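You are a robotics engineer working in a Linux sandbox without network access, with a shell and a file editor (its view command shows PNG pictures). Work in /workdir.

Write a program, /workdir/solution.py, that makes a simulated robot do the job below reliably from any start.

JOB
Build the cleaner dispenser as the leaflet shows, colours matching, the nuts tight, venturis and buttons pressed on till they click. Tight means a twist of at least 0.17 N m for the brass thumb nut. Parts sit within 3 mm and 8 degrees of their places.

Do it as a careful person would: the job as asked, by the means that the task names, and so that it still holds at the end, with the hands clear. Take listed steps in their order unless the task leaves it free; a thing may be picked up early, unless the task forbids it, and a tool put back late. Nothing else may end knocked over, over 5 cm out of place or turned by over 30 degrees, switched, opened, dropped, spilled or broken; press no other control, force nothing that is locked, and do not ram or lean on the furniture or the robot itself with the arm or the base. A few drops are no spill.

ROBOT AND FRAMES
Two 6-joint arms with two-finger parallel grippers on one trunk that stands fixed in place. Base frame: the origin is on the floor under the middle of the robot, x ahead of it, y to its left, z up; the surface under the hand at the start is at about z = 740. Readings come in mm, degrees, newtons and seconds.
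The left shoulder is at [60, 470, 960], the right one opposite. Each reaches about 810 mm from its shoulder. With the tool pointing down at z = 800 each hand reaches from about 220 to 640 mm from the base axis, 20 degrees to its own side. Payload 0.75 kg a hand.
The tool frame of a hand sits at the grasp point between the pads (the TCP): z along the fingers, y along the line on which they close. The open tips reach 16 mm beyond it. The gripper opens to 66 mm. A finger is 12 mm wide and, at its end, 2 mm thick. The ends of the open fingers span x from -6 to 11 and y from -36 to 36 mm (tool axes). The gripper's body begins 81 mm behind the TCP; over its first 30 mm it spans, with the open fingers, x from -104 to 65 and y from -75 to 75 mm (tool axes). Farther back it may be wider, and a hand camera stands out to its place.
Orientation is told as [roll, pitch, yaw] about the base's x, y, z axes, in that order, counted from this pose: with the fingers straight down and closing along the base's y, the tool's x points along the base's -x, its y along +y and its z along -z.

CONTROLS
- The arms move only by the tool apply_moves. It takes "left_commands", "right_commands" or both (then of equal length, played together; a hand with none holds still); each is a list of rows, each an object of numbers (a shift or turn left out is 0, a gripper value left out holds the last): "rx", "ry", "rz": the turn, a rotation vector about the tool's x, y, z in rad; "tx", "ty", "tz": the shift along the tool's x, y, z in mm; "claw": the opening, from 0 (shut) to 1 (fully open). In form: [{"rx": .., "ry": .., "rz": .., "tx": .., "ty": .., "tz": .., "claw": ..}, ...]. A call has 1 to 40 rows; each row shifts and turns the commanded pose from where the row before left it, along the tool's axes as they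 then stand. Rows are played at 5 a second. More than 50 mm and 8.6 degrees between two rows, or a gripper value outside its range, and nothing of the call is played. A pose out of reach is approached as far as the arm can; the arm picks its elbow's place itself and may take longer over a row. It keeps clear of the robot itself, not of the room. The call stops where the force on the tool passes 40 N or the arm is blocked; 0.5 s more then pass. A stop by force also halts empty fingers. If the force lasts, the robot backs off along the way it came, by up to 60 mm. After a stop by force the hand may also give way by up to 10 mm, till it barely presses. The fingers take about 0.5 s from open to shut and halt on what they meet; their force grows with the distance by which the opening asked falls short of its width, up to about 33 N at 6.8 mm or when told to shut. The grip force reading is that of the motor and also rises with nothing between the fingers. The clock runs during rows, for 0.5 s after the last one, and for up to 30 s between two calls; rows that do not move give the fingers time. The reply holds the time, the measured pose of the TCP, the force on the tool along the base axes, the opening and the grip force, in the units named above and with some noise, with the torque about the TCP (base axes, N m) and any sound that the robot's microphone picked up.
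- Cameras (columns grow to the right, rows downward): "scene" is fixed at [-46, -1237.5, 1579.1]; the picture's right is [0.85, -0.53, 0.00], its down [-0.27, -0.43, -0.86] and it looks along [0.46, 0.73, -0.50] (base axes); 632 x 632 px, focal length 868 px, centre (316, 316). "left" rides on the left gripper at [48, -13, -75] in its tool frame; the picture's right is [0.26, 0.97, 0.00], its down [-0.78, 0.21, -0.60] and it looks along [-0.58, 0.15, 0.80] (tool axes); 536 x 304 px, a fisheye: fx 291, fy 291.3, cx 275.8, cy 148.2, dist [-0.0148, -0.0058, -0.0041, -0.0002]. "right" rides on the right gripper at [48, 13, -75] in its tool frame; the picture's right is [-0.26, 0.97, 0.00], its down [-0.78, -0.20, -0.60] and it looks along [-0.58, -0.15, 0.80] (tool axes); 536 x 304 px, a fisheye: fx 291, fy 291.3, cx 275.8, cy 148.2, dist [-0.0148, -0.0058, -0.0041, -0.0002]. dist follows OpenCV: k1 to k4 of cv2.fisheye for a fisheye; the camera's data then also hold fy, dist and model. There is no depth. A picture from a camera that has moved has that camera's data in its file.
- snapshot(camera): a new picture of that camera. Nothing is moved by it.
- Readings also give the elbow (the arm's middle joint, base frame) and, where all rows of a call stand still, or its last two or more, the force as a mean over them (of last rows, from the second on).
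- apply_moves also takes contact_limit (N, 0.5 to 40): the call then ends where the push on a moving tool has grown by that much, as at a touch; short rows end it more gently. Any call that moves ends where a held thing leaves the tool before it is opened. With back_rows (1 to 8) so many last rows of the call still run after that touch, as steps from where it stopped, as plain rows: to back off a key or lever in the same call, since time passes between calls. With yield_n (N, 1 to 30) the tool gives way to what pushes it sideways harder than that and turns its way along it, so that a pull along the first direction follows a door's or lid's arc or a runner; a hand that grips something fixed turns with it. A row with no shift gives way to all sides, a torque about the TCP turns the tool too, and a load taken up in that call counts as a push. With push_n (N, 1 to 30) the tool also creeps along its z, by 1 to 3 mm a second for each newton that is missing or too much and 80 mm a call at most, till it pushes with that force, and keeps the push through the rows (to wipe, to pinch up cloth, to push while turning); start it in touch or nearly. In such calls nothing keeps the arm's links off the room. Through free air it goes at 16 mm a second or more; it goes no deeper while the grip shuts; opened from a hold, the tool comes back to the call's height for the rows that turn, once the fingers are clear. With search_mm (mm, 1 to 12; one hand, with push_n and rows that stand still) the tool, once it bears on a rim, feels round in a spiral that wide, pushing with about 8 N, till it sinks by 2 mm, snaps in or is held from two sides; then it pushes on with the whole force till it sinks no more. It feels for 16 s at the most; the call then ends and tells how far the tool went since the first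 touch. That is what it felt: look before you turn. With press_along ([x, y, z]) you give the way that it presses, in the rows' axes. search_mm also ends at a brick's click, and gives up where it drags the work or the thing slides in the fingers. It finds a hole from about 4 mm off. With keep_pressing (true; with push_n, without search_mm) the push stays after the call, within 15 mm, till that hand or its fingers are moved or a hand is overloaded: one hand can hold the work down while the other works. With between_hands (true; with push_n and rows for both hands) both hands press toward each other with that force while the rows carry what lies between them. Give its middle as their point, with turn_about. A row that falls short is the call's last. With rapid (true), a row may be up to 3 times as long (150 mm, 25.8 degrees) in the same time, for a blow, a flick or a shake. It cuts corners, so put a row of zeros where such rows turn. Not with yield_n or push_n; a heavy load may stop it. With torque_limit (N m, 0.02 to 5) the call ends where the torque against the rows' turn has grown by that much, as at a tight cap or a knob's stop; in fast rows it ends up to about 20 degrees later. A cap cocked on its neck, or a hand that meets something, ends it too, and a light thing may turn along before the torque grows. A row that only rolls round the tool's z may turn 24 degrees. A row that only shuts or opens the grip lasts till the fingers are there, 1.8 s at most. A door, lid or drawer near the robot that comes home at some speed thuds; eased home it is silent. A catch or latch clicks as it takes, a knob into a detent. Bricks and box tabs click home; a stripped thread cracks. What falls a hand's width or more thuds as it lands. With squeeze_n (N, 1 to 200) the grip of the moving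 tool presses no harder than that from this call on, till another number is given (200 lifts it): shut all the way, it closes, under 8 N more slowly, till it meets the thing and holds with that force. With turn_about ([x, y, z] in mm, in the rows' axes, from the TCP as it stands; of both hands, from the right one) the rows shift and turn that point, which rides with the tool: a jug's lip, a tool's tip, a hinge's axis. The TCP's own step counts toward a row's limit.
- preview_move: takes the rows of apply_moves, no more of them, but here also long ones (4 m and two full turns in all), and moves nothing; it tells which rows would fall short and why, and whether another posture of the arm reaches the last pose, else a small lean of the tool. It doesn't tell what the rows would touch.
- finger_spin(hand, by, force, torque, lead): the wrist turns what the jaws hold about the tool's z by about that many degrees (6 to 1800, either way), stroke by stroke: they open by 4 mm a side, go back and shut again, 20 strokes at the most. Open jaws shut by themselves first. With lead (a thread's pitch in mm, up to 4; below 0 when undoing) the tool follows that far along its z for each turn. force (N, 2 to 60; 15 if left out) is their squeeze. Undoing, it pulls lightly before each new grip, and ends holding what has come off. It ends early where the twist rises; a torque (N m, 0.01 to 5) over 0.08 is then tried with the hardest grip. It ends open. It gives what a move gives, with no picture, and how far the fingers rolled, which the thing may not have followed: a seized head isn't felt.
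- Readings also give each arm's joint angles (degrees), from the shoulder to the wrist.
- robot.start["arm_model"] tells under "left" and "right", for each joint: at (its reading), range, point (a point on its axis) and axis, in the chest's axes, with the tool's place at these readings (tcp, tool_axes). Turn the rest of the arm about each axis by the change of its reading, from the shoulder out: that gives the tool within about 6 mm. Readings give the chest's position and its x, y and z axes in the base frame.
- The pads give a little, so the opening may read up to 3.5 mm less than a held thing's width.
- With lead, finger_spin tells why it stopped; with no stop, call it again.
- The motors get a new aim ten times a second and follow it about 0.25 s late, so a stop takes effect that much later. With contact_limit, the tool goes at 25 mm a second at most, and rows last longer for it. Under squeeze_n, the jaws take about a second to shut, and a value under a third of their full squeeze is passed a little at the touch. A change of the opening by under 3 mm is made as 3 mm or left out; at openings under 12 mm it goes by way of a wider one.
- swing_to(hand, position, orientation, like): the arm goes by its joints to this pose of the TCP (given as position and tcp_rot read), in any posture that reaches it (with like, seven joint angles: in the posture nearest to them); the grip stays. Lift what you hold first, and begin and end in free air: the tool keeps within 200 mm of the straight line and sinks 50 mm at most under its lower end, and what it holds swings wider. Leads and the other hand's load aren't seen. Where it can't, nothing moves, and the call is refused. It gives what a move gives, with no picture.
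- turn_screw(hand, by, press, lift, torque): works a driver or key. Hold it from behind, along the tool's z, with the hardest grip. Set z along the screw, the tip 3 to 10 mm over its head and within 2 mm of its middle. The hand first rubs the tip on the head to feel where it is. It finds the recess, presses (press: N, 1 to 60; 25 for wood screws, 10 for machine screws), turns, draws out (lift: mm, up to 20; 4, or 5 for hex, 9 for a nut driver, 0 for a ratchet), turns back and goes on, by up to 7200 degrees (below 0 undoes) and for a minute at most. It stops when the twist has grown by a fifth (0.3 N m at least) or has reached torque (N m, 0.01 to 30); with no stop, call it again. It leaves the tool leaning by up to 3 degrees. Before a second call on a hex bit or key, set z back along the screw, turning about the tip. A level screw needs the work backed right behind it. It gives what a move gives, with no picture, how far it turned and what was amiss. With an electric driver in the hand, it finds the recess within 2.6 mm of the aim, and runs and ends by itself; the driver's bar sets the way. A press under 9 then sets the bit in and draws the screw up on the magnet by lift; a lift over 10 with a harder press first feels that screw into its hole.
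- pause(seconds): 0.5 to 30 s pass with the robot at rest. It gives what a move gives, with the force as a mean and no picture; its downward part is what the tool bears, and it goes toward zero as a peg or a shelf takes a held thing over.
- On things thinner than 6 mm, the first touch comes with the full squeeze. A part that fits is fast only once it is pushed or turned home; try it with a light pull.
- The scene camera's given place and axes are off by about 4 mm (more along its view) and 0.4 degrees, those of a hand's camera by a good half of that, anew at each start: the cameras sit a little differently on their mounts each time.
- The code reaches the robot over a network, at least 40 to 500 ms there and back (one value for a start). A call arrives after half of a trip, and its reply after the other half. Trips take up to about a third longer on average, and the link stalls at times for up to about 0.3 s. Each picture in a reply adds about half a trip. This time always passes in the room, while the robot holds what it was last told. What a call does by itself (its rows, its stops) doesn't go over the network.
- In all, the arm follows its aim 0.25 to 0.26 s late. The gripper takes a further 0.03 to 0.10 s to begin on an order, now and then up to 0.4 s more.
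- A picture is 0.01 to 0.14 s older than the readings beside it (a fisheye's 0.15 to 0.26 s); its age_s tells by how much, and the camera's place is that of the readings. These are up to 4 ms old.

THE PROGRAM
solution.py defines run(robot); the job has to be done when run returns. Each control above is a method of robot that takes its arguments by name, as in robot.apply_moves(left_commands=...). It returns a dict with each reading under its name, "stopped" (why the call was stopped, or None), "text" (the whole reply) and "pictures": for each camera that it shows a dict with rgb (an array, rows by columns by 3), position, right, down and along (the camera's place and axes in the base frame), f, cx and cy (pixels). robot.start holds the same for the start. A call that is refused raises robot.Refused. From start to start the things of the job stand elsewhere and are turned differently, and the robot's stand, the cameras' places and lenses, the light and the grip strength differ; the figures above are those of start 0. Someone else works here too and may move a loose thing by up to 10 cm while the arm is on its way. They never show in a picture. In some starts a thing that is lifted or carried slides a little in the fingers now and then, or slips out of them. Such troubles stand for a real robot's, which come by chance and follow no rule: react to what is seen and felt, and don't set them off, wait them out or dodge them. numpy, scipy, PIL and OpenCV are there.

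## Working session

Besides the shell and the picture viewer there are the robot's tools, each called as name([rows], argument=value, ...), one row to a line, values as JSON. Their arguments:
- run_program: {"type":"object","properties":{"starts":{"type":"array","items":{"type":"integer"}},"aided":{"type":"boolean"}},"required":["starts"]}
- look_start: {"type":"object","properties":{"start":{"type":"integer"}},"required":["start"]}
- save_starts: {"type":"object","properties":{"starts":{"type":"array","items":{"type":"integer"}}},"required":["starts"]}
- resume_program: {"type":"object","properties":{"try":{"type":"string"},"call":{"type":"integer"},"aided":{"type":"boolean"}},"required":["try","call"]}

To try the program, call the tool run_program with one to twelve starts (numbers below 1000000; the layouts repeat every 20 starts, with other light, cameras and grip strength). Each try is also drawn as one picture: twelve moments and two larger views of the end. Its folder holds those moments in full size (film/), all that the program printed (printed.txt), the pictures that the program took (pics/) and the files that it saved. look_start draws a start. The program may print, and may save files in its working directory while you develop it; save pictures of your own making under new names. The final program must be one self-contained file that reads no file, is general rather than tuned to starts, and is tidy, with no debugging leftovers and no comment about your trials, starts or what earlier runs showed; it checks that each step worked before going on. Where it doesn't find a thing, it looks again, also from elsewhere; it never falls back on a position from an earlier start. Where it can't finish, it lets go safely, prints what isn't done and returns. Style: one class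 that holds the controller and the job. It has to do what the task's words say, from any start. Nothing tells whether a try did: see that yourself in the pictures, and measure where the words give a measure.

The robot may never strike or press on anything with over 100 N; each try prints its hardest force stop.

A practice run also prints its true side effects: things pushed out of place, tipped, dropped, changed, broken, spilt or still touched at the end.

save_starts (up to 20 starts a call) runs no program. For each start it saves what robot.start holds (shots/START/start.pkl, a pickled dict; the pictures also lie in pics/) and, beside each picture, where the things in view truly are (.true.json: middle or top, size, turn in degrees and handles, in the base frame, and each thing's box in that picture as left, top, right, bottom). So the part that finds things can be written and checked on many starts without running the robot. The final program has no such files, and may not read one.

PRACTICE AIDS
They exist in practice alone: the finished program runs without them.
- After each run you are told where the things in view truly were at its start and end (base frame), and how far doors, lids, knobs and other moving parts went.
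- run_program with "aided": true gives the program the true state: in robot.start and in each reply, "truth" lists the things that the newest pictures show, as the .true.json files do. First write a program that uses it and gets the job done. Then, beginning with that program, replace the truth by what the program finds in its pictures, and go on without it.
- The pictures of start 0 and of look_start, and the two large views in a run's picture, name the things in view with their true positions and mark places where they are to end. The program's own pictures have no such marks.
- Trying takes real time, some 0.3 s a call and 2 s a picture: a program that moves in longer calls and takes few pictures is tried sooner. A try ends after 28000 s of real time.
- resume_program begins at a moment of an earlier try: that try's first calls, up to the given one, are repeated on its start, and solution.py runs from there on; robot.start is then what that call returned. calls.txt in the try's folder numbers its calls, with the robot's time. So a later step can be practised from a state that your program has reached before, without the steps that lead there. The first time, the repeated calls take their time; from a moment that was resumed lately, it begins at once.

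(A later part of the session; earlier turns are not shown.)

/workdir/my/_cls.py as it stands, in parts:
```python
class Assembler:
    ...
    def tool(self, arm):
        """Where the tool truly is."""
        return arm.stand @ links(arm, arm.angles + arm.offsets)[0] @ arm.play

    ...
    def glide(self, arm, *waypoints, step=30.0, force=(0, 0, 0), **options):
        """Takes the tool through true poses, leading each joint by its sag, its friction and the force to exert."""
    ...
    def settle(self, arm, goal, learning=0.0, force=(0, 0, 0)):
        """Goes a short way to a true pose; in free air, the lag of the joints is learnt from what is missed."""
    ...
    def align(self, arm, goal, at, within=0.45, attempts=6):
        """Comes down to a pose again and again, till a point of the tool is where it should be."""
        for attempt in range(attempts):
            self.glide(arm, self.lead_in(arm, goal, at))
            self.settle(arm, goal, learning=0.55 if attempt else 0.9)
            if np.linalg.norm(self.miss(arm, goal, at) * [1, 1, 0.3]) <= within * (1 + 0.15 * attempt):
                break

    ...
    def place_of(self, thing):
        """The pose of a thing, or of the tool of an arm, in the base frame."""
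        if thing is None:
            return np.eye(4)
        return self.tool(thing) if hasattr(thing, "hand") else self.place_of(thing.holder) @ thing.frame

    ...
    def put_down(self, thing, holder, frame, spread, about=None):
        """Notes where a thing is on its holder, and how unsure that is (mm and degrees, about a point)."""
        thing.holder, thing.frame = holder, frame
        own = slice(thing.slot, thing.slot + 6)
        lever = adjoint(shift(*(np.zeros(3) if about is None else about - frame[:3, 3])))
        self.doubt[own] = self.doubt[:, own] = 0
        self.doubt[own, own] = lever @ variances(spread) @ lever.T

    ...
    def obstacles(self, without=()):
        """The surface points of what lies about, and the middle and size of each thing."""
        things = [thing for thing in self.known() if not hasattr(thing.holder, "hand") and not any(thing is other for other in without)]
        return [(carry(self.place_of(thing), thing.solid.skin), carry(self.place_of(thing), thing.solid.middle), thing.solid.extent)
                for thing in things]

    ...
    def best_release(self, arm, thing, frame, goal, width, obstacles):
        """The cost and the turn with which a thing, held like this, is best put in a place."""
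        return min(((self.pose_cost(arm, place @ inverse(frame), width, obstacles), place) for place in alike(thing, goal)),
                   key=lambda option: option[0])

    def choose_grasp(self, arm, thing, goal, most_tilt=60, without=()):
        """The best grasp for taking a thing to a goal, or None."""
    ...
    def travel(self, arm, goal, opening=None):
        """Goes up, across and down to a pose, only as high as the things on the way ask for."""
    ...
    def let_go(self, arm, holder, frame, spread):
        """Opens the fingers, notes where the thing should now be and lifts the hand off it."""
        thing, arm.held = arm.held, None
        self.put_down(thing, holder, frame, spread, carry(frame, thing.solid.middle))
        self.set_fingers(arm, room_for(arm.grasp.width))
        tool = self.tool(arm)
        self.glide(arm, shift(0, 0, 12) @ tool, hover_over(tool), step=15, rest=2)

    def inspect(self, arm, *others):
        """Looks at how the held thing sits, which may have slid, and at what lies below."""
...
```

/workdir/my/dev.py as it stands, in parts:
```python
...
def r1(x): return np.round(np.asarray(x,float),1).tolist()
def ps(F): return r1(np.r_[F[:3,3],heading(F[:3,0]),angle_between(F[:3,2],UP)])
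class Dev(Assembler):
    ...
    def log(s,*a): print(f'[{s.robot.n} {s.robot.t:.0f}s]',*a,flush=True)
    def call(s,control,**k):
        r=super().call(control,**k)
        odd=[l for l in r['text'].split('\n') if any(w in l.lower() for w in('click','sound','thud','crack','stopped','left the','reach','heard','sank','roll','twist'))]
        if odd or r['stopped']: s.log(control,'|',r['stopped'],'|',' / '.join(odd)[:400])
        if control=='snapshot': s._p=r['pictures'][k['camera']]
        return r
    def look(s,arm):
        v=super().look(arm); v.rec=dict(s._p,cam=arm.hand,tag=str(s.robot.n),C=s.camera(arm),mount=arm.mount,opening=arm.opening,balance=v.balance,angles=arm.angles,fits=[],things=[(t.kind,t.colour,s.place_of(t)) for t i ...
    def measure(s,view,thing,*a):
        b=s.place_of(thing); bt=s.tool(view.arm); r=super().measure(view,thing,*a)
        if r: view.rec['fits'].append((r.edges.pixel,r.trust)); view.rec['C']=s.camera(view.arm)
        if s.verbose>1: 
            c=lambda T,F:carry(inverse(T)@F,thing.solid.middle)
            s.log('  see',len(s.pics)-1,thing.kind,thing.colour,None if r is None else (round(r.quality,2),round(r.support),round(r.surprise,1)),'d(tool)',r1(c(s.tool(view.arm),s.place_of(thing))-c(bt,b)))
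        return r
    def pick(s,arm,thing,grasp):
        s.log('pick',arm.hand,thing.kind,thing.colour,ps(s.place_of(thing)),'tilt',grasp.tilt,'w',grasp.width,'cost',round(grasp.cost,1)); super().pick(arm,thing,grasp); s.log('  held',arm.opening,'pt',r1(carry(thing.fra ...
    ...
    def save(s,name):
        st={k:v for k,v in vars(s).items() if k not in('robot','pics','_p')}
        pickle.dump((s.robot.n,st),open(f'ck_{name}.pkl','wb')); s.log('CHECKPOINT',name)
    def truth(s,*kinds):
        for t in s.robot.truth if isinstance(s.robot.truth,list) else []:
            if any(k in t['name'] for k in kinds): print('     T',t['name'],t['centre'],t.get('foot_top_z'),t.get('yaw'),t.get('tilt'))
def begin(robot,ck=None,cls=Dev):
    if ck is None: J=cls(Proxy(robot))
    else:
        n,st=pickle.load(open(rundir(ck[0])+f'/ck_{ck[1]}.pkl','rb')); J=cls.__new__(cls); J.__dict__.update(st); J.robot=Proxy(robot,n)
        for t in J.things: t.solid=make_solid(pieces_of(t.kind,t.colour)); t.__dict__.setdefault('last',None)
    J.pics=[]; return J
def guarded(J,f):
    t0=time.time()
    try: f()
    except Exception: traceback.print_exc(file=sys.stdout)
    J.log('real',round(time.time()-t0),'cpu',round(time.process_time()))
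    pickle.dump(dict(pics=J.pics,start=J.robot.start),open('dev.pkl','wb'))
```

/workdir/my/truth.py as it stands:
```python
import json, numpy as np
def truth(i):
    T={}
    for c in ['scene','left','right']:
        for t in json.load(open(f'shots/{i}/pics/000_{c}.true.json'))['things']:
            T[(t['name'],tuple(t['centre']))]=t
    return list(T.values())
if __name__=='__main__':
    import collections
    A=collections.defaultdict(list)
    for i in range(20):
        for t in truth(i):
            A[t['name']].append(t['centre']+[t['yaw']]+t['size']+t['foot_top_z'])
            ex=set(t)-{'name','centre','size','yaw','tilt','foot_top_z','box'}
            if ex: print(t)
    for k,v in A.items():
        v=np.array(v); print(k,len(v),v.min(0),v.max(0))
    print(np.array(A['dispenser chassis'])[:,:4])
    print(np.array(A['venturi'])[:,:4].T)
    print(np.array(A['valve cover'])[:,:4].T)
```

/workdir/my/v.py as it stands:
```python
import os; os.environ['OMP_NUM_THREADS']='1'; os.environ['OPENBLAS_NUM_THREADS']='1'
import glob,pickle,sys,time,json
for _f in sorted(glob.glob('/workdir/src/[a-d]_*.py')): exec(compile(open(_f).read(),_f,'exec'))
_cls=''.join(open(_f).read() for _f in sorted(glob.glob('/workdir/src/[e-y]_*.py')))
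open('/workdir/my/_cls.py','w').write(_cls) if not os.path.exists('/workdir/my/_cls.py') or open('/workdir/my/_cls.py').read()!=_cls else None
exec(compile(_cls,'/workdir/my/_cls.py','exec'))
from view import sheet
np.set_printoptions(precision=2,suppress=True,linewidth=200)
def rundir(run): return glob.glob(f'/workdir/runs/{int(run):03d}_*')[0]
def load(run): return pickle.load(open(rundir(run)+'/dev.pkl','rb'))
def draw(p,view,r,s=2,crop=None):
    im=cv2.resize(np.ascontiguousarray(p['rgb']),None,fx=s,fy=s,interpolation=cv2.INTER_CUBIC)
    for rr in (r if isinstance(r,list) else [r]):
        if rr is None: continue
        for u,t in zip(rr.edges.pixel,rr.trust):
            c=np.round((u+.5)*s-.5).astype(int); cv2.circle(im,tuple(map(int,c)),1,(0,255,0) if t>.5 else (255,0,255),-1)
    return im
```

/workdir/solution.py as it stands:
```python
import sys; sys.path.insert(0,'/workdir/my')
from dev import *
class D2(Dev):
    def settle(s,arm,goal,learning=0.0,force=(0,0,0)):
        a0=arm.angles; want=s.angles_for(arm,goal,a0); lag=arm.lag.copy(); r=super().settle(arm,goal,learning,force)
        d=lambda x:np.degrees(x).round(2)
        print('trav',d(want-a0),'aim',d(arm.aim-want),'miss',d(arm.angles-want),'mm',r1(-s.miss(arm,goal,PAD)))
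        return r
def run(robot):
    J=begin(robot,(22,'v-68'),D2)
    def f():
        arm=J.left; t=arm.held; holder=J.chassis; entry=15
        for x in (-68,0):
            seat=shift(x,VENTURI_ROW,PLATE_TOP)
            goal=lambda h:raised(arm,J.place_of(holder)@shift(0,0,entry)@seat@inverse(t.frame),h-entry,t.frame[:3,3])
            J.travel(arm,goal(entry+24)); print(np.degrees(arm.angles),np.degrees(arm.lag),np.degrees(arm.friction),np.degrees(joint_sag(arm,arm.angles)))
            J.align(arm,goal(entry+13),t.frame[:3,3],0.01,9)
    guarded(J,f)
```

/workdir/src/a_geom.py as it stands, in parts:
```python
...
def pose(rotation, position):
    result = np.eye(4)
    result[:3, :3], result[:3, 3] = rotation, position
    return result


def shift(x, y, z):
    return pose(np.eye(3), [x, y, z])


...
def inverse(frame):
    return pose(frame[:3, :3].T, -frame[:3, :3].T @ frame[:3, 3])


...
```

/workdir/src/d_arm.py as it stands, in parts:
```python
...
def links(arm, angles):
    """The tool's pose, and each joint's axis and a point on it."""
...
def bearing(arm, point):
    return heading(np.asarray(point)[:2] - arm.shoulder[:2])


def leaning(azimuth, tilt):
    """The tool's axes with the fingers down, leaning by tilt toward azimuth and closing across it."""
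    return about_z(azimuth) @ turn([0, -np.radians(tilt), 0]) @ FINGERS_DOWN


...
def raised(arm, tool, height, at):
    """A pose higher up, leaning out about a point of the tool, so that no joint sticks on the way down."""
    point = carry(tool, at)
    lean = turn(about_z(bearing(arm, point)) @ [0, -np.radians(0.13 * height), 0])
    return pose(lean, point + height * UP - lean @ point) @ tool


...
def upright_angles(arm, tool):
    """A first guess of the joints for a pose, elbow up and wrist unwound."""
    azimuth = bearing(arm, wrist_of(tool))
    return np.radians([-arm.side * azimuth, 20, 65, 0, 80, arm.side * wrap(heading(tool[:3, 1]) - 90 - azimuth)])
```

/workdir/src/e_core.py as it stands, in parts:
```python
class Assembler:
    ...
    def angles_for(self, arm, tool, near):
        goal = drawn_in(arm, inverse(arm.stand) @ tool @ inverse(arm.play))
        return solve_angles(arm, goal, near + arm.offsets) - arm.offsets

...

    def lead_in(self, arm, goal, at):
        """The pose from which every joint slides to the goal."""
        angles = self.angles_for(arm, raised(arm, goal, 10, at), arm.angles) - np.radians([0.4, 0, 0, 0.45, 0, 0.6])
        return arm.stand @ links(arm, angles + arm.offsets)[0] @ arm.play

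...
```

```bash
cd /workdir; cut -c1-220 runs/023_start4/printed.txt | head -50; echo; cut -c1-200 runs/022_start4/printed.txt | head -120
```

```text
[65.26 40.97 75.74 -2.12 60.63 73.67] [ 0.05  0.48  0.4   0.05 -0.11  0.08] [0.25 0.8  0.46 0.13 0.13 0.39] [ 0.   -1.9  -0.89 -0.49 -0.08 -0.01]
trav [ 0.4   1.78 -1.08  0.86  0.68  0.51] aim [ 0.3  -0.65 -0.94 -0.29 -0.02  0.47] miss [ 0.18 -0.13  0.   -0.54 -0.18  0.34] mm [0.6, -0.9, 1.2]
trav [ 0.4   1.77 -1.39  0.32  0.88  0.95] aim [ 0.14 -0.53 -0.94  0.19  0.14  0.17] miss [-0.12 -0.09  0.06  0.08 -0.04 -0.24] mm [0.8, 0.4, 0.5]
trav [ 0.45  2.05 -1.79  0.36  1.21  0.87] aim [ 0.21 -0.49 -0.98  0.15  0.16  0.3 ] miss [-0.04 -0.12  0.27 -0.03 -0.23  0.1 ] mm [0.2, 0.6, -0.1]
trav [ 0.55  1.8  -1.35  0.39  0.93  0.97] aim [ 0.23 -0.42 -1.13  0.16  0.29  0.25] miss [ 0.02  0.17 -0.3  -0.05  0.14 -0.14] mm [0.4, -0.7, -0.1]
trav [ 0.46  1.91 -1.38  0.46  0.66  0.85] aim [ 0.22 -0.51 -0.96  0.19  0.21  0.33] miss [ 0.03  0.07 -0.08  0.02  0.15  0.15] mm [-0.4, 0.1, -0.2]
trav [ 0.51  2.13 -1.85  0.43  1.01  1.  ] aim [ 0.2  -0.55 -0.91  0.19  0.12  0.25] miss [-0.02  0.12 -0.21  0.16  0.16 -0.08] mm [-0.1, -0.4, -0.1]
trav [ 0.59  2.01 -1.49  0.28  0.81  0.96] aim [ 0.21 -0.61 -0.8   0.1   0.04  0.29] miss [-0.03 -0.19  0.38  0.   -0.37 -0.11] mm [0.1, 0.5, -0.0]
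trav [ 0.27  1.94 -1.54  0.9   0.9   0.55] aim [ 0.23 -0.51 -1.01  0.1   0.24  0.35] miss [ 0.05  0.08 -0.26 -0.09  0.29  0.31] mm [-0.0, -0.3, 0.5]
trav [ 0.46  1.92 -1.57  0.44  0.92  0.76] aim [ 0.2  -0.55 -0.86  0.15  0.08  0.18] miss [ 0.09 -0.24  0.45 -0.14 -0.32  0.08] mm [-0.7, 0.6, 0.1]
[67.16 56.6  46.34 -1.66 75.5  75.39] [-0.08  0.69  0.25  0.51  0.14 -0.21] [0.23 0.83 0.48 0.19 0.17 0.35] [ 0.   -2.16 -0.97 -0.52 -0.06 -0.01]
trav [ 0.4   2.44 -2.22  0.51  1.53  0.58] aim [ 0.15 -0.67 -1.19  0.17  0.26  0.14] miss [-0.1  -0.1  -0.1   0.11  0.08  0.  ] mm [0.7, -0.2, 1.6]
trav [ 0.47  2.38 -2.99  0.43  1.84  0.93] aim [ 0.24 -0.59 -1.1   0.06  0.19  0.13] miss [ 0.04  0.11 -0.18  0.06  0.14 -0.14] mm [-0.6, -0.3, -0.2]
trav [ 0.46  2.22 -2.74  0.53  1.78  0.9 ] aim [ 0.22 -0.64 -1.    0.03  0.11  0.21] miss [ 0.1  -0.11  0.13 -0.21 -0.13 -0.12] mm [-0.2, -0.3, 0.4]
trav [ 0.45  2.14 -2.57  0.73  1.75  0.95] aim [ 0.16 -0.58 -1.08  0.15  0.19  0.28] miss [ 0.02 -0.02  0.06 -0.14 -0.02 -0.01] mm [0.2, 0.2, -0.1]
trav [ 0.45  2.05 -2.34  0.56  1.44  0.69] aim [ 0.15 -0.57 -1.11  0.22  0.2   0.28] miss [-0.03  0.03 -0.04  0.19  0.01 -0.04] mm [-0.3, -0.2, -0.0]
trav [ 0.52  2.46 -3.27  0.61  2.18  0.82] aim [ 0.17 -0.59 -1.09  0.12  0.19  0.31] miss [ 0.02 -0.13  0.21  0.08 -0.11  0.04] mm [-0.6, 0.0, 0.2]
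trav [ 0.55  2.22 -2.76  0.54  1.78  0.78] aim [ 0.16 -0.52 -1.2   0.07  0.25  0.29] miss [ 0.01  0.21 -0.44 -0.26  0.32 -0.01] mm [0.9, 0.1, 0.1]
trav [ 0.51  2.41 -3.18  0.31  2.06  0.89] aim [ 0.15 -0.63 -0.96  0.21  0.07  0.29] miss [ 0.    0.06 -0.07 -0.01 -0.05 -0.17] mm [0.2, -0.3, -0.3]
trav [ 0.39  2.51 -3.28  0.64  2.04  0.7 ] aim [ 0.15 -0.66 -0.93  0.22  0.1   0.38] miss [-0.05 -0.25  0.59 -0.02 -0.39  0.1 ] mm [0.3, 0.8, -0.5]
[153 300s] real 51 cpu 1

[91 0s] pick left venturi white [473.1, 231.8, 740.0, -110.9, 0.0] tilt 0 w 20 cost 2.0
[93 210s]   see 0 venturi white (0.73, 106, 0.2) d(tool) [-0.2, 0.4, 0.1]
[97 218s]   held 18.8 pt [6.7, 0.0, 14.0]
[97 218s] CHECKPOINT v-68
[99 223s]   see 1 chassis steel (0.73, 217, 0.5) d(tool) [0.1, -0.0, 0.2]
[99 223s]   see 1 venturi white (0.71, 95, 0.5) d(tool) [0.3, -0.0, -0.1]
[99 223s] hover [0.8, -0.3, 30.8, 1.4, -1.8, -0.2]
[117 248s] aligned [1.8, 4.7, 26.6, 0.6, -1.0, 0.5]
[118 248s]   see 2 chassis steel (0.73, 229, 0.3) d(tool) [-0.0, -0.0, 0.1]
[118 248s]   see 2 venturi white (0.65, 94, 7.2) d(tool) [0.1, -0.0, 0.1]
[118 248s] seen [1.8, 4.9, 26.7, 1.3, -1.1, 0.6]
[136 273s] aligned [-0.2, -2.0, 11.8, -0.0, -0.1, -0.2]
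[138 276s] in [0.2, -1.5, 8.7, -0.3, 0.8, -0.4] [-4.2, 9.0, 5.2]
[139 278s] down [1.1, -1.4, 8.0, -0.0, -0.4, -0.3] [-1.3, 1.6, 18.3]
[140 278s]   see 3 chassis steel (0.68, 239, 0.9) d(tool) [0.1, -0.3, 0.1]
[140 278s]   see 3 venturi white None d(tool) [0.0, 0.0, 0.0]
[140 278s]   see 3 venturi white (0.73, 93, 0.2) d(tool) [0.1, 0.1, 1.2]
[140 278s] seen [0.6, 1.0, 8.1, 9.0, 0.1, -0.4]
[142 282s] F 5 [0.7, 1.2, 7.7, 8.9, 0.1, -0.2] [-6.5, 13.9, 20.7]
[144 284s] F 10 [0.6, 1.4, 7.3, 8.9, 0.4, -0.2] [-6.6, 13.5, 24.9]
[146 286s] F 15 [0.3, 1.4, 6.2, 8.9, 0.3, -0.2] [-1.7, 4.2, 29.7]
[148 289s] F 20 [0.3, 1.7, 3.7, 8.9, 0.4, -0.1] [-4.2, 10.2, 27.9]
[149 290s] swing_to | None | heard: snap
[150 291s] F 25 [-0.5, 2.2, -3.2, 8.8, 0.5, -0.1] [1.8, 0.0, 26.5]
[152 294s] F 30 [-0.5, 2.1, -3.2, 8.8, 0.4, -0.1] [2.9, -3.9, 18.8]
[155 296s]   see 4 chassis steel (0.62, 223, 2.2) d(tool) [-0.0, 0.2, -0.1]
[155 296s]   see 4 venturi white (0.43, 51, 6.7) d(tool) [-0.2, 0.0, -0.1]
[155 296s] seen [-0.3, 2.2, -3.2, 8.8, 0.3, -0.3]
[158 301s]   see 5 chassis steel (0.72, 270, 0.3) d(tool) [-0.1, -0.1, 0.1]
[158 301s]   see 5 venturi white (0.71, 83, 1.3) d(tool) [-0.8, 0.0, -1.2]
[158 301s] end [-0.3, 1.0, -3.1, 1.1, 0.1, -0.2]
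     T dispenser chassis [293.0, -60.0, 771.0] [740.0, 803.0] -84.0 0
     T venturi [359.0, 134.0, 756.0] [740.0, 772.0] -51.0 0
     T venturi [269.0, -2.0, 764.0] [748.0, 780.0] -84.0 0
     T venturi [503.0, 306.0, 756.0] [740.0, 772.0] -84.0 0
[158 301s] pick left venturi white [514.3, 305.0, 740.0, -83.7, 0.0] tilt 4 w 20 cost 2.7
[160 309s]   see 6 venturi white (0.72, 124, 0.3) d(tool) [-0.4, 0.3, -0.1]
[164 316s]   held 18.8 pt [1.3, 0.0, 8.2]
[164 316s] CHECKPOINT v0
[166 322s]   see 7 chassis steel (0.74, 224, 0.7) d(tool) [0.3, 0.1, 0.2]
[166 322s]   see 7 venturi white (0.64, 88, 0.7) d(tool) [0.3, 0.0, -0.5]
[166 322s] hover [-0.1, -4.7, 29.7, 1.1, -1.7, -0.6]
[172 331s] aligned [-0.4, 0.1, 18.6, 0.1, -0.4, -0.2]
[173 331s]   see 8 chassis steel (0.68, 222, 0.4) d(tool) [-0.1, -0.1, 0.1]
[173 331s]   see 8 venturi white (0.64, 85, 0.3) d(tool) [0.0, 0.0, -0.0]
[173 331s] seen [-0.5, 0.0, 18.7, 0.2, -0.4, -0.2]
[175 334s] in [1.9, 1.0, 15.7, 0.2, 0.4, -0.0] [-4.8, 12.1, 6.8]
[176 337s] down [3.1, 1.5, 15.2, 0.4, -0.6, -0.2] [-2.3, 4.0, 14.9]
[177 337s]   see 9 chassis steel (0.69, 252, 0.9) d(tool) [-0.1, 0.1, -0.1]
[177 337s]   see 9 venturi white (0.66, 94, 4.6) d(tool) [0.1, -0.0, -0.1]
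[177 337s] seen [3.2, 1.4, 15.1, 0.8, -0.6, -0.1]
[179 340s] F 5 [3.7, 0.6, 12.1, 0.6, -1.0, -0.0] [-0.1, -1.7, 19.4]
[181 343s] F 10 [3.6, 0.6, 12.1, 0.6, -0.8, -0.0] [-3.5, 11.9, 22.3]
[183 345s] F 15 [3.6, 0.7, 12.1, 0.4, -0.9, 0.1] [0.7, -1.3, 28.3]
[185 348s] F 20 [3.5, 0.6, 12.0, -0.0, -1.1, 0.2] [-0.8, 4.4, 32.1]
[187 350s] F 25 [3.1, 0.7, 11.2, -0.2, -1.2, 0.4] [-2.2, 10.3, 35.8]
[188 351s] swing_to | stopped (left hand): the force on the tool passed its limit at 40 N (the readings are from after the stop); the commanded pose is now the measured one | stopped (left hand): the 
[189 353s] F 30 [2.9, 0.4, 11.0, -0.3, -0.9, 0.5] [2.1, -8.1, 1.1]
[192 355s]   see 10 chassis steel (0.67, 253, 1.3) d(tool) [0.2, 0.0, -0.0]
[192 355s]   see 10 venturi white None d(tool) [0.0, 0.0, 0.0]
[192 355s]   see 10 venturi white (0.64, 104, 0.5) d(tool) [1.2, 0.4, -0.0]
[192 355s] seen [2.7, 2.3, 13.1, 9.9, -2.2, -0.6]
[195 361s]   see 11 chassis steel (0.7, 255, 0.7) d(tool) [-0.0, 0.1, 0.1]
[195 361s]   see 11 venturi white None d(tool) [0.0, 0.0, 0.0]
[195 361s] end [2.7, 2.3, 13.1, 9.9, -2.2, -0.6]
     T dispenser chassis [293.0, -60.0, 771.0] [740.0, 803.0] -84.0 0
     T venturi [359.0, 134.0, 756.0] [740.0, 772.0] -51.0 0
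     T venturi [269.0, -2.0, 764.0] [748.0, 780.0] -84.0 0
     T venturi [275.0, -66.0, 768.0] [741.0, 795.0] -97.0 48
[195 361s] pick left venturi white [368.9, 135.5, 740.0, -50.6, 0.0] tilt 20 w 17 cost 10.0
[197 367s]   see 12 venturi white (0.71, 121, 0.5) d(tool) [-0.5, -0.0, 0.3]
[201 374s]   held 15.8 pt [2.9, 0.0, 10.5]
[201 374s] CHECKPOINT v68
[203 379s]   see 13 chassis steel (0.66, 264, 0.3) d(tool) [0.2, -0.1, -0.2]
[203 379s]   see 13 venturi white (0.56, 82, 3.1) d(tool) [1.4, 0.1, 0.4]
[203 379s] hover [-1.6, -2.9, 28.5, -0.0, 1.1, 7.7]
[221 405s] aligned [-0.0, -0.5, 17.2, -0.1, -0.3, 0.1]
[222 405s]   see 14 chassis steel (0.65, 240, 0.2) d(tool) [-0.1, 0.0, 0.1]
[222 405s]   see 14 venturi white (0.51, 75, 1.1) d(tool) [0.1, 0.0, -0.2]
[222 405s] seen [-0.3, -0.4, 17.4, 0.2, -0.4, 0.4]
[224 408s] in [1.3, -0.7, 10.2, -0.2, 0.4, -0.2] [-4.6, 9.5, 0.1]
[225 410s] down [2.4, 0.1, 8.0, 0.0, -0.5, -0.1] [0.8, -2.5, 8.9]
[226 410s]   see 15 chassis steel (0.6, 219, 0.2) d(tool) [-0.0, 0.1, 0.1]
[226 410s]   see 15 venturi white (0.49, 70, 3.3) d(tool) [-0.1, -0.0, 0.0]
[226 410s] seen [2.5, -0.0, 8.1, -0.3, -0.7, -0.2]
[228 414s] F 5 [2.5, 0.1, 8.0, -0.3, -0.8, -0.2] [1.5, -1.3, 16.4]
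[230 416s] F 10 [-2.1, 0.1, -0.5, -0.1, 0.6, -0.4] [-1.1, 3.3, 13.6]
[232 418s] F 15 [-2.3, 0.2, -0.4, 0.1, 0.2, -0.5] [4.5, -12.7, 9.6]
[234 421s] F 20 [-2.3, 0.1, -0.6, 0.0, 0.6, -0.5] [-1.0, 0.2, 19.1]
[236 423s] F 25 [-2.5, 0.2, -0.7, 0.1, 0.7, -0.6] [4.1, -12.8, 19.7]
[237 424s] swing_to | None | heard: snap
[238 426s] F 30 [-2.7, 0.2, -0.9, 0.3, 0.6, -0.7] [8.7, -24.6, 19.6]
[241 428s]   see 16 chassis steel (0.59, 223, 1.2) d(tool) [0.2, 0.2, -0.0]
[241 428s]   see 16 venturi white (0.44, 61, 3.0) d(tool) [-0.1, -0.0, 0.0]
[241 428s] seen [-2.1, 0.0, -1.0, 0.3, 0.6, -0.6]
[244 434s]   see 17 chassis steel (0.71, 246, 1.9) d(tool) [0.3, 0.0, 0.1]
[244 434s]   see 17 venturi white (0.81, 104, 5.0) d(tool) [-2.0, -0.4, 0.8]
[244 434s] end [0.3, -0.3, -1.1, -0.1, -0.4, -0.3]
     T dispenser chassis [293.0, -60.0, 771.0] [740.0, 803.0] -84.0 0
     T venturi [283.0, -137.0, 764.0] [748.0, 780.0] -84.0 0
     T venturi [269.0, -2.0, 764.0] [748.0, 780.0] -84.0 0
     T venturi [276.0, -65.0, 768.0] [740.0, 795.0] -102.0 53
[244 434s] CHECKPOINT venturis
[244 434s] real 222 cpu 10
```

```bash
cd /workdir; ls my runs/022_start4 runs/022_start4/pics | head -80; cat my/view.py; cat my/mock.py
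```

```text
my:
__pycache__
_cls.py
a.png
b.png
ba.py
cam.py
ch.pkl
ch1.0.pkl
ch1.6.pkl
ch2.2.pkl
dev.py
lib.py
masks.pkl
mock.py
models.py
scene_0.png
scene_12.png
scene_18.png
scene_6.png
sheet.py
t1.py
t10.py
t11.py
t12.py
t13.py
t14.py
t15.py
t16.py
t17.py
t18.py
t19.py
t2.py
t20.py
t21.py
t22.py
t23.py
t3.py
t4.py
t4b.py
t5.py
t6.py
t7.py
t8.py
t9.py
truth.py
v.py
view.py

runs/022_start4:
calls.txt
ck_v-68.pkl
ck_v0.pkl
ck_v68.pkl
ck_venturis.pkl
dev.pkl
film
film.png
pics
printed.txt
solution.py

runs/022_start4/pics:
119_left.json
119_left.png
122_left.json
122_left.png
129_left.json
129_left.png
149_left.json
149_left.png
174_left.json
174_left.png
190_left.json
190_left.png
193_left.json
193_left.png
195_left.json
195_left.png
202_left.json
import sys,pickle,numpy as np,cv2
from PIL import Image
def sheet(ims,cols,scale=1,name='my/a.png',labels=None):
    ims=[cv2.resize(np.ascontiguousarray(i),None,fx=scale,fy=scale,interpolation=cv2.INTER_CUBIC) for i in ims]
    H=max(i.shape[0] for i in ims);W=max(i.shape[1] for i in ims)
    rows=(len(ims)+cols-1)//cols; o=np.zeros((rows*H,cols*W,3),np.uint8)
    for k,i in enumerate(ims):
        if labels: cv2.putText(i,str(labels[k]),(4,14),0,.5,(255,255,0),1,cv2.LINE_AA)
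        o[k//cols*H:k//cols*H+i.shape[0],k%cols*W:k%cols*W+i.shape[1]]=i
    Image.fromarray(o).save(name if name.startswith('/') else '/workdir/'+name)
if __name__=='__main__':
    # RUN "[idx]" cols scale [crop] [nofit]
    import glob
    D=pickle.load(open(glob.glob(f'/workdir/runs/{int(sys.argv[1]):03d}_*')[0]+'/dev.pkl','rb'))['pics']
    ix=[i%len(D) for i in eval(sys.argv[2]) if i<len(D)]; s=float(sys.argv[4]); ims=[]
    for i in ix:
        im=cv2.resize(np.ascontiguousarray(D[i]['rgb']),None,fx=s,fy=s,interpolation=cv2.INTER_CUBIC)
        if 'nofit' not in sys.argv:
            for px,tr in D[i].get('fits',[]):
                for u,t in zip(px,tr): cv2.circle(im,tuple(map(int,np.round((u+.5)*s-.5))),0 if s<1.5 else 1,(0,255,0) if t>.5 else (255,0,255),-1)
        if 'crop' in sys.argv: im=im[:int(200*s),int(160*s):int(390*s)]
        ims.append(im)
    sheet(ims,int(sys.argv[3]),1,labels=[f"{i} {D[i].get('tag','')}" for i in ix])
"""planner check over the 20 layouts, no simulation"""
from dev import *
from truth import truth
KIND={'chassis':'chassis','cover':'cover','venturi':'venturi','piston':'piston','tip':'tip','spring':'spring','button':'button'}
def layout(i,cls=Dev):
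    S=pickle.load(open(f'/workdir/shots/{i}/start.pkl','rb')); J=cls(SimpleNamespace(start=S,n=0,t=0))
    for t in truth(i):
        w=t['name'].split(); kind=w[-1]; F=standing(*t['centre'][:2],t['yaw'],743 if kind=='tip' else 740)
        F=F@shift(8,-2,0) if kind=='chassis' else F@shift(0,7,0) if kind=='venturi' else F
        for th in J.things:
            if th.kind==kind and th.frame is None and (th.colour==w[0] or w[0] not in HUES): th.frame=F; break
    tips=[t for t in J.known() if t.kind=='tip']
    if len(tips)==3: J.rack.frame=standing(*np.mean([t.frame[:2,3] for t in tips],0),heading(tips[0].frame[:3,0]))
    return J
```

```bash
cd /workdir
python3 - <<'E'
import re
p='src/e_core.py'; s=open(p).read()
s=s.replace('''    def lead_in(self, arm, goal, at):
        """The pose from which every joint slides to the goal."""
        angles = self.angles_for(arm, raised(arm, goal, 10, at), arm.angles) - np.radians([0.4, 0, 0, 0.45, 0, 0.6])
''','''    def lead_in(self, arm, goal, at):
        """The pose from which every joint slides to the goal."""
        angles = self.angles_for(arm, raised(arm, goal, 10, at), arm.angles) + np.radians([0.4, 0, 0, 0.45, 0, 0.6])
''')
open(p,'w').write(s)
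p='my/dev.py'; s=open(p).read()
s=s.replace("'click','sound'","'snap ','click','sound'")
open(p,'w').write(s)
E
cat > my/t30.py <<'E'
from dev import *
n,st=pickle.load(open(rundir(22)+'/ck_venturis.pkl','rb')); J=Dev.__new__(Dev); J.__dict__.update(st)
for t in J.things: print(t.kind,t.colour,None if t.frame is None else ps(J.place_of(t)),getattr(t.holder,'kind',t.holder))
for arm in J.arms:
    goal=pose(leaning(bearing(arm,[300,-60]),0),[300,-60,800]); arm.angles=J.angles_for(arm,goal,upright_angles(arm,goal))
    for k in range(6):
        d=np.zeros(6); d[k]=np.radians(.4); print(arm.hand,k,(links(arm,arm.angles+d)[0]-links(arm,arm.angles)[0])[:3,3])
    print(J.lead_in(arm,goal,PAD)[:3,3]-goal[:3,3])
E
cd my; python3 t30.py; grep -n "left_start4\|" ../runs/022_start4/solution.py | head -50
```

```text
chassis steel [295.8, -70.4, 740.0, -84.2, 0.0] None
rack black [704.8, 293.1, 740.0, 99.0, 0.0] None
cover black [702.6, -401.0, 740.0, 97.9, 0.0] None
venturi white [293.8, -139.3, 747.9, -84.5, 0.5] chassis
venturi white [281.1, -3.3, 745.8, -84.4, 1.1] chassis
venturi white [289.7, -73.8, 762.1, -85.0, 10.1] chassis
piston red [562.8, 238.4, 740.0, -0.0, 0.0] None
piston blue [616.3, 346.9, 740.0, -0.0, 0.0] None
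piston green [624.1, 213.4, 740.0, 0.0, 0.0] None
tip yellow [711.0, 253.2, 742.8, -0.0, 0.0] None
tip purple [698.5, 332.9, 742.9, -0.0, 0.0] None
tip orange [704.7, 293.0, 742.8, -0.0, 0.0] None
nut brass [589.8, -212.1, 740.0, 0.0, 0.0] None
nut brass [603.6, -373.6, 740.0, -0.0, 0.0] None
spring wire [387.7, -340.7, 740.0, -0.0, 0.0] None
spring wire [366.7, -270.7, 740.0, -0.1, 0.0] None
spring wire [466.5, -245.6, 740.0, -0.0, 0.0] None
button red [514.4, -386.2, 740.0, -0.0, 0.0] None
button blue [601.9, -288.1, 740.0, -0.0, 0.0] None
button green [437.0, -289.4, 740.0, -0.0, 0.0] None
left 0 [-3.68 -1.64  0.  ]
left 1 [-0.46  1.05 -4.02]
left 2 [-0.75  1.69 -2.01]
left 3 [-1.25 -0.55 -0.03]
left 4 [-0.56  1.28  0.03]
left 5 [ 0. -0.  0.]
[-5.2  -2.02 10.08]
right 0 [-2.86  1.64  0.  ]
right 1 [-0.58 -0.96 -3.29]
right 2 [-1.32 -2.2  -1.71]
right 3 [-0.98  0.63  0.05]
right 4 [-0.75 -1.17  0.03]
right 5 [ 0. -0. -0.]
[-4.13  2.07 10.08]
1:import sys; sys.path.insert(0,'/workdir/my')
2:from dev import *
3:def run(robot):
4:    J=begin(robot,(21,'drawn')); J.verbose=2
5:    def f():
6:        arm=J.left; J.take_turn(arm)
7:        for x in (-68,0,68):
8:            seat=shift(x,VENTURI_ROW,PLATE_TOP); holder=J.chassis; entry=15
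9:            opts=[(t,J.choose_grasp(arm,t,J.chassis.frame@seat)) for t in J.things if t.kind=='venturi' and t.holder is None]
10:            t,g=min(opts,key=lambda o:o[1].cost if o[1] else 1e9)
11:            J.pick(arm,t,g); J.save(f'v{x}')
12:            at=t.frame[:3,3]
13:            goal=lambda h:raised(arm,J.place_of(holder)@shift(0,0,entry)@seat@inverse(t.frame),h-entry,t.frame[:3,3])
14:            rel=lambda:r1(np.r_[(inverse(J.place_of(holder)@seat)@J.place_of(t))[:3,3],np.degrees(pose_twist(inverse(J.place_of(holder)@seat)@J.place_of(t))[3:])])
15:            J.travel(arm,goal(entry+14)); J.inspect(arm,holder); J.log('hover',rel())
16:            J.align(arm,goal(entry+3),t.frame[:3,3]); J.log('aligned',rel()); J.inspect(arm,holder); J.log('seen',rel())
17:            if np.linalg.norm(rel()[:2])>.6: J.align(arm,goal(entry+3),t.frame[:3,3]); J.log('aligned',rel())
18:            J.settle(arm,goal(entry-6)); J.log('in',rel(),J.robot.last['left_contact_force'])
19:            G=J.place_of(holder)@seat@inverse(t.frame)
20:            J.glide(arm,G,step=10,rest=3); J.log('down',rel(),J.robot.last['left_contact_force']); J.inspect(arm,holder); J.log('seen',rel())
21:            J.heard=''
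22:            for F in (5,10,15,20,25,30):
23:                J.settle(arm,G,force=(0,0,-F)); J.log('F',F,rel(),J.robot.last['left_contact_force'])
24:                if 'click' in J.heard: break
25:            J.settle(arm,J.tool(arm)); J.inspect(arm,holder); J.log('seen',rel())
26:            J.let_go(arm,holder,inverse(J.place_of(holder))@J.place_of(t),[1,1,1,2,2,2]); v=J.look(arm); J.measure(v,holder); J.measure(v,t); J.log('end',rel()); J.truth('venturi','chassis')
27:        J.save('venturis')
28:    guarded(J,f)
```

```bash
cd /workdir; cat > solution.py <<'E'
import sys; sys.path.insert(0,'/workdir/my')
from dev import *
def run(robot):
    J=begin(robot,(22,'venturis')); J.verbose=2
    def f():
        arm=J.left
        red=J.things[4]; J.put_down(red,J.chassis,shift(-68,VENTURI_ROW,8),[.4,.6,.2,.5,1,.5])
        for t,holder,seat,entry in ((J.things[9],red,shift(0,0,20),12),(J.things[6],J.chassis,shift(-68,VALVE_ROW,11),30)):
            g=J.choose_grasp(arm,t,J.place_of(holder)@seat)
            J.pick(arm,t,g); J.save(t.kind)
            place=J.best_release(arm,t,t.frame,J.place_of(holder)@seat,g.width,J.obstacles())[1]
            seat=inverse(J.place_of(holder))@place
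            goal=lambda h,d=(0,0):raised(arm,shift(*d,0)@J.place_of(holder)@shift(0,0,entry)@seat@inverse(t.frame),h-entry,t.frame[:3,3])
            def rel():
                P=J.place_of(holder)@seat; Q=J.place_of(t)
                return r1(np.r_[(Q-P)[:3,3]-[0,0,entry],np.degrees(np.cross(P[:3,2],Q[:3,2]))[:2]])
            J.travel(arm,goal(entry+14)); J.inspect(arm,J.chassis,red); J.log('hover',rel())
            for d in ((-2.5,0),(2.5,0),(0,2),(-1.5,0),(1.5,0),(0,-1.2),(.8,0),(-.8,0),(0,0)):
                J.align(arm,goal(entry+3,d),t.frame[:3,3]); a=rel(); J.inspect(arm,J.chassis,red); b=rel()
                J.settle(arm,goal(entry-4,d)); J.log('OFF',d,'aligned',a,'seen',b,'in',rel())
                J.glide(arm,shift(0,0,9)@J.tool(arm),step=6)
            J.align(arm,goal(entry+3),t.frame[:3,3]); J.settle(arm,goal(entry-4)); J.log('in',rel())
            G=J.place_of(holder)@seat@inverse(t.frame)
            J.glide(arm,G,step=10,rest=3); J.log('down',rel(),J.robot.last['left_contact_force']); J.inspect(arm,J.chassis,red); J.log('seen',rel())
            for F in (4,8):
                J.settle(arm,G,force=(0,0,-F)); J.log('F',F,rel(),J.robot.last['left_contact_force'])
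            J.settle(arm,J.tool(arm))
            J.let_go(arm,holder,inverse(J.place_of(holder))@J.place_of(t),[1,1,2,2,2,.1]); v=J.look(arm); J.measure(v,J.chassis); J.measure(v,t); J.log('end',rel()); J.truth(t.kind,'chassis','venturi')
        J.save('end')
    guarded(J,f)
E
```

```text
(no output)
```

resume_program(try="022_start4", call=244, aided=true)

```text
start 4: the program ran to its end; ended at 800 s after 255 calls; force stops 1, the hardest at 40 N; side effects: none; picture: runs/024_start4/film.png
truly, at the start (base frame, mm): dispenser chassis middle [520.0, -13.0, 771.0], turned -81.0 degrees; red piston middle [558.0, 241.0, 770.0], turned 121.0 degrees; yellow metering tip middle [705.0, 256.0, 758.0], turned 99.0 degrees; return spring middle [463.0, -244.0, 751.0], turned 70.0 degrees; blue piston middle [611.0, 349.0, 770.0], turned 93.0 degrees; purple metering tip middle [693.0, 335.0, 758.0], turned 99.0 degrees; return spring middle [376.0, -225.0, 751.0], turned 54.0 degrees; green piston middle [618.0, 216.0, 770.0], turned 65.0 degrees; orange metering tip middle [699.0, 296.0, 758.0], turned 99.0 degrees; return spring middle [384.0, -339.0, 751.0], turned 129.0 degrees; valve cover middle [693.0, -371.0, 747.0], turned -82.0 degrees; venturi middle [359.0, 134.0, 756.0], turned -51.0 degrees; red push button middle [510.0, -384.0, 749.0], turned 101.0 degrees; venturi middle [462.0, 236.0, 756.0], turned -111.0 degrees; blue push button middle [597.0, -285.0, 749.0], turned 76.0 degrees; venturi middle [503.0, 306.0, 756.0], turned -84.0 degrees
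truly, at the end (base frame, mm): dispenser chassis middle [293.0, -60.0, 771.0], turned -84.0 degrees; red piston middle [331.0, 4.0, 790.0], turned 96.0 degrees; yellow metering tip middle [276.0, -1.0, 785.0], turned 46.0 degrees; return spring middle [463.0, -244.0, 751.0], turned 70.0 degrees; blue piston middle [611.0, 349.0, 770.0], turned 93.0 degrees; purple metering tip middle [693.0, 336.0, 758.0], turned 99.0 degrees; return spring middle [362.0, -269.0, 751.0], turned 54.0 degrees; green piston middle [618.0, 216.0, 770.0], turned 65.0 degrees; orange metering tip middle [699.0, 296.0, 758.0], turned 99.0 degrees; return spring middle [384.0, -339.0, 751.0], turned 129.0 degrees; valve cover middle [693.0, -371.0, 747.0], turned -82.0 degrees; venturi middle [283.0, -137.0, 764.0], turned -84.0 degrees; red push button middle [510.0, -384.0, 749.0], turned 101.0 degrees; venturi middle [269.0, -2.0, 764.0], turned -84.0 degrees; blue push button middle [597.0, -285.0, 749.0], turned 76.0 degrees; venturi middle [276.0, -65.0, 768.0], turned -102.0 degrees
.1, -0.1, 0.0]
[456 740s]   see 20 venturi white None d(tool) [0.0, 0.0, 0.0]
[456 740s]   see 20 piston red (0.57, 41, 0.2) d(tool) [0.0, 0.0, -0.1]
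[458 743s] OFF (0, -1.2) aligned [-0.2, -1.4, 3.1, -0.4, -0.4] seen [-0.0, -1.5, 3.1, -0.4, -0.4] in [0.1, -1.0, -2.8, 0.3, 0.1]
[463 749s]   see 21 chassis steel (0.73, 208, 0.3) d(tool) [-0.1, 0.1, 0.0]
[463 749s]   see 21 venturi white None d(tool) [0.0, 0.0, 0.0]
[463 749s]   see 21 piston red (0.54, 38, 0.0) d(tool) [0.0, 0.0, -0.0]
[465 752s] OFF (0.8, 0) aligned [0.6, 0.1, 2.9, -0.3, -0.3] seen [0.4, 0.0, 2.9, -0.4, -0.3] in [0.5, 0.0, -3.5, 0.2, 0.1]
[473 762s]   see 22 chassis steel (0.77, 206, 0.8) d(tool) [0.1, 0.3, 0.1]
[473 762s]   see 22 venturi white None d(tool) [0.0, 0.0, 0.0]
[473 762s]   see 22 piston red (0.49, 31, 0.3) d(tool) [-0.0, 0.0, 0.0]
[475 765s] OFF (-0.8, 0) aligned [-1.1, 0.3, 2.8, -0.5, 0.2] seen [-1.2, 0.1, 2.8, -0.5, 0.2] in [-0.6, -0.1, -3.7, 0.5, 0.1]
[480 772s]   see 23 chassis steel (0.74, 206, 0.9) d(tool) [0.1, -0.3, -0.0]
[480 772s]   see 23 venturi white None d(tool) [0.0, 0.0, 0.0]
[480 772s]   see 23 piston red (0.55, 37, 0.0) d(tool) [0.0, -0.0, -0.1]
[482 775s] OFF (0, 0) aligned [-0.3, 0.0, 3.0, -0.6, -0.1] seen [-0.1, 0.1, 3.1, -0.6, -0.1] in [0.3, 0.0, -3.6, 0.4, 0.2]
[488 783s] in [-0.4, -0.2, -3.9, 0.5, 0.4]
[489 786s] down [0.5, -0.7, -20.5, 0.0, -0.1] [-0.4, 1.0, 14.8]
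[490 786s]   see 24 chassis steel (0.72, 241, 0.6) d(tool) [-0.2, 0.1, -0.0]
[490 786s]   see 24 venturi white None d(tool) [0.0, 0.0, 0.0]
[490 786s]   see 24 piston red None d(tool) [0.0, 0.0, 0.0]
[490 786s]   see 24 piston red None d(tool) [0.0, 0.0, 0.0]
[490 786s] seen [0.3, -0.6, -20.6, 0.0, -0.0]
[492 789s] F 4 [0.2, -0.8, -20.7, -0.3, -0.1] [-3.5, 7.4, 16.7]
[494 792s] F 8 [0.3, -0.8, -20.7, -0.4, -0.2] [-1.1, 2.7, 22.1]
[499 799s]   see 25 chassis steel (0.71, 180, 0.2) d(tool) [-0.0, 0.0, 0.1]
[499 799s]   see 25 piston red None d(tool) [0.0, 0.0, 0.0]
[499 799s] end [0.0, -0.6, -20.5, -0.3, -0.1]
     T dispenser chassis [293.0, -60.0, 771.0] [740.0, 803.0] -84.0 0
     T red piston [331.0, 4.0, 790.0] [760.0, 820.0] 96.0 0
     T blue piston [611.0, 349.0, 770.0] [740.0, 800.0] 93.0 0
     T green piston [618.0, 216.0, 770.0] [740.0, 800.0] 65.0 0
     T venturi [283.0, -137.0, 764.0] [748.0, 780.0] -84.0 0
     T venturi [269.0, -2.0, 764.0] [748.0, 780.0] -84.0 0
     T venturi [276.0, -65.0, 768.0] [740.0, 795.0] -102.0 52
[499 799s] CHECKPOINT end
[499 799s] real 377 cpu 13
```

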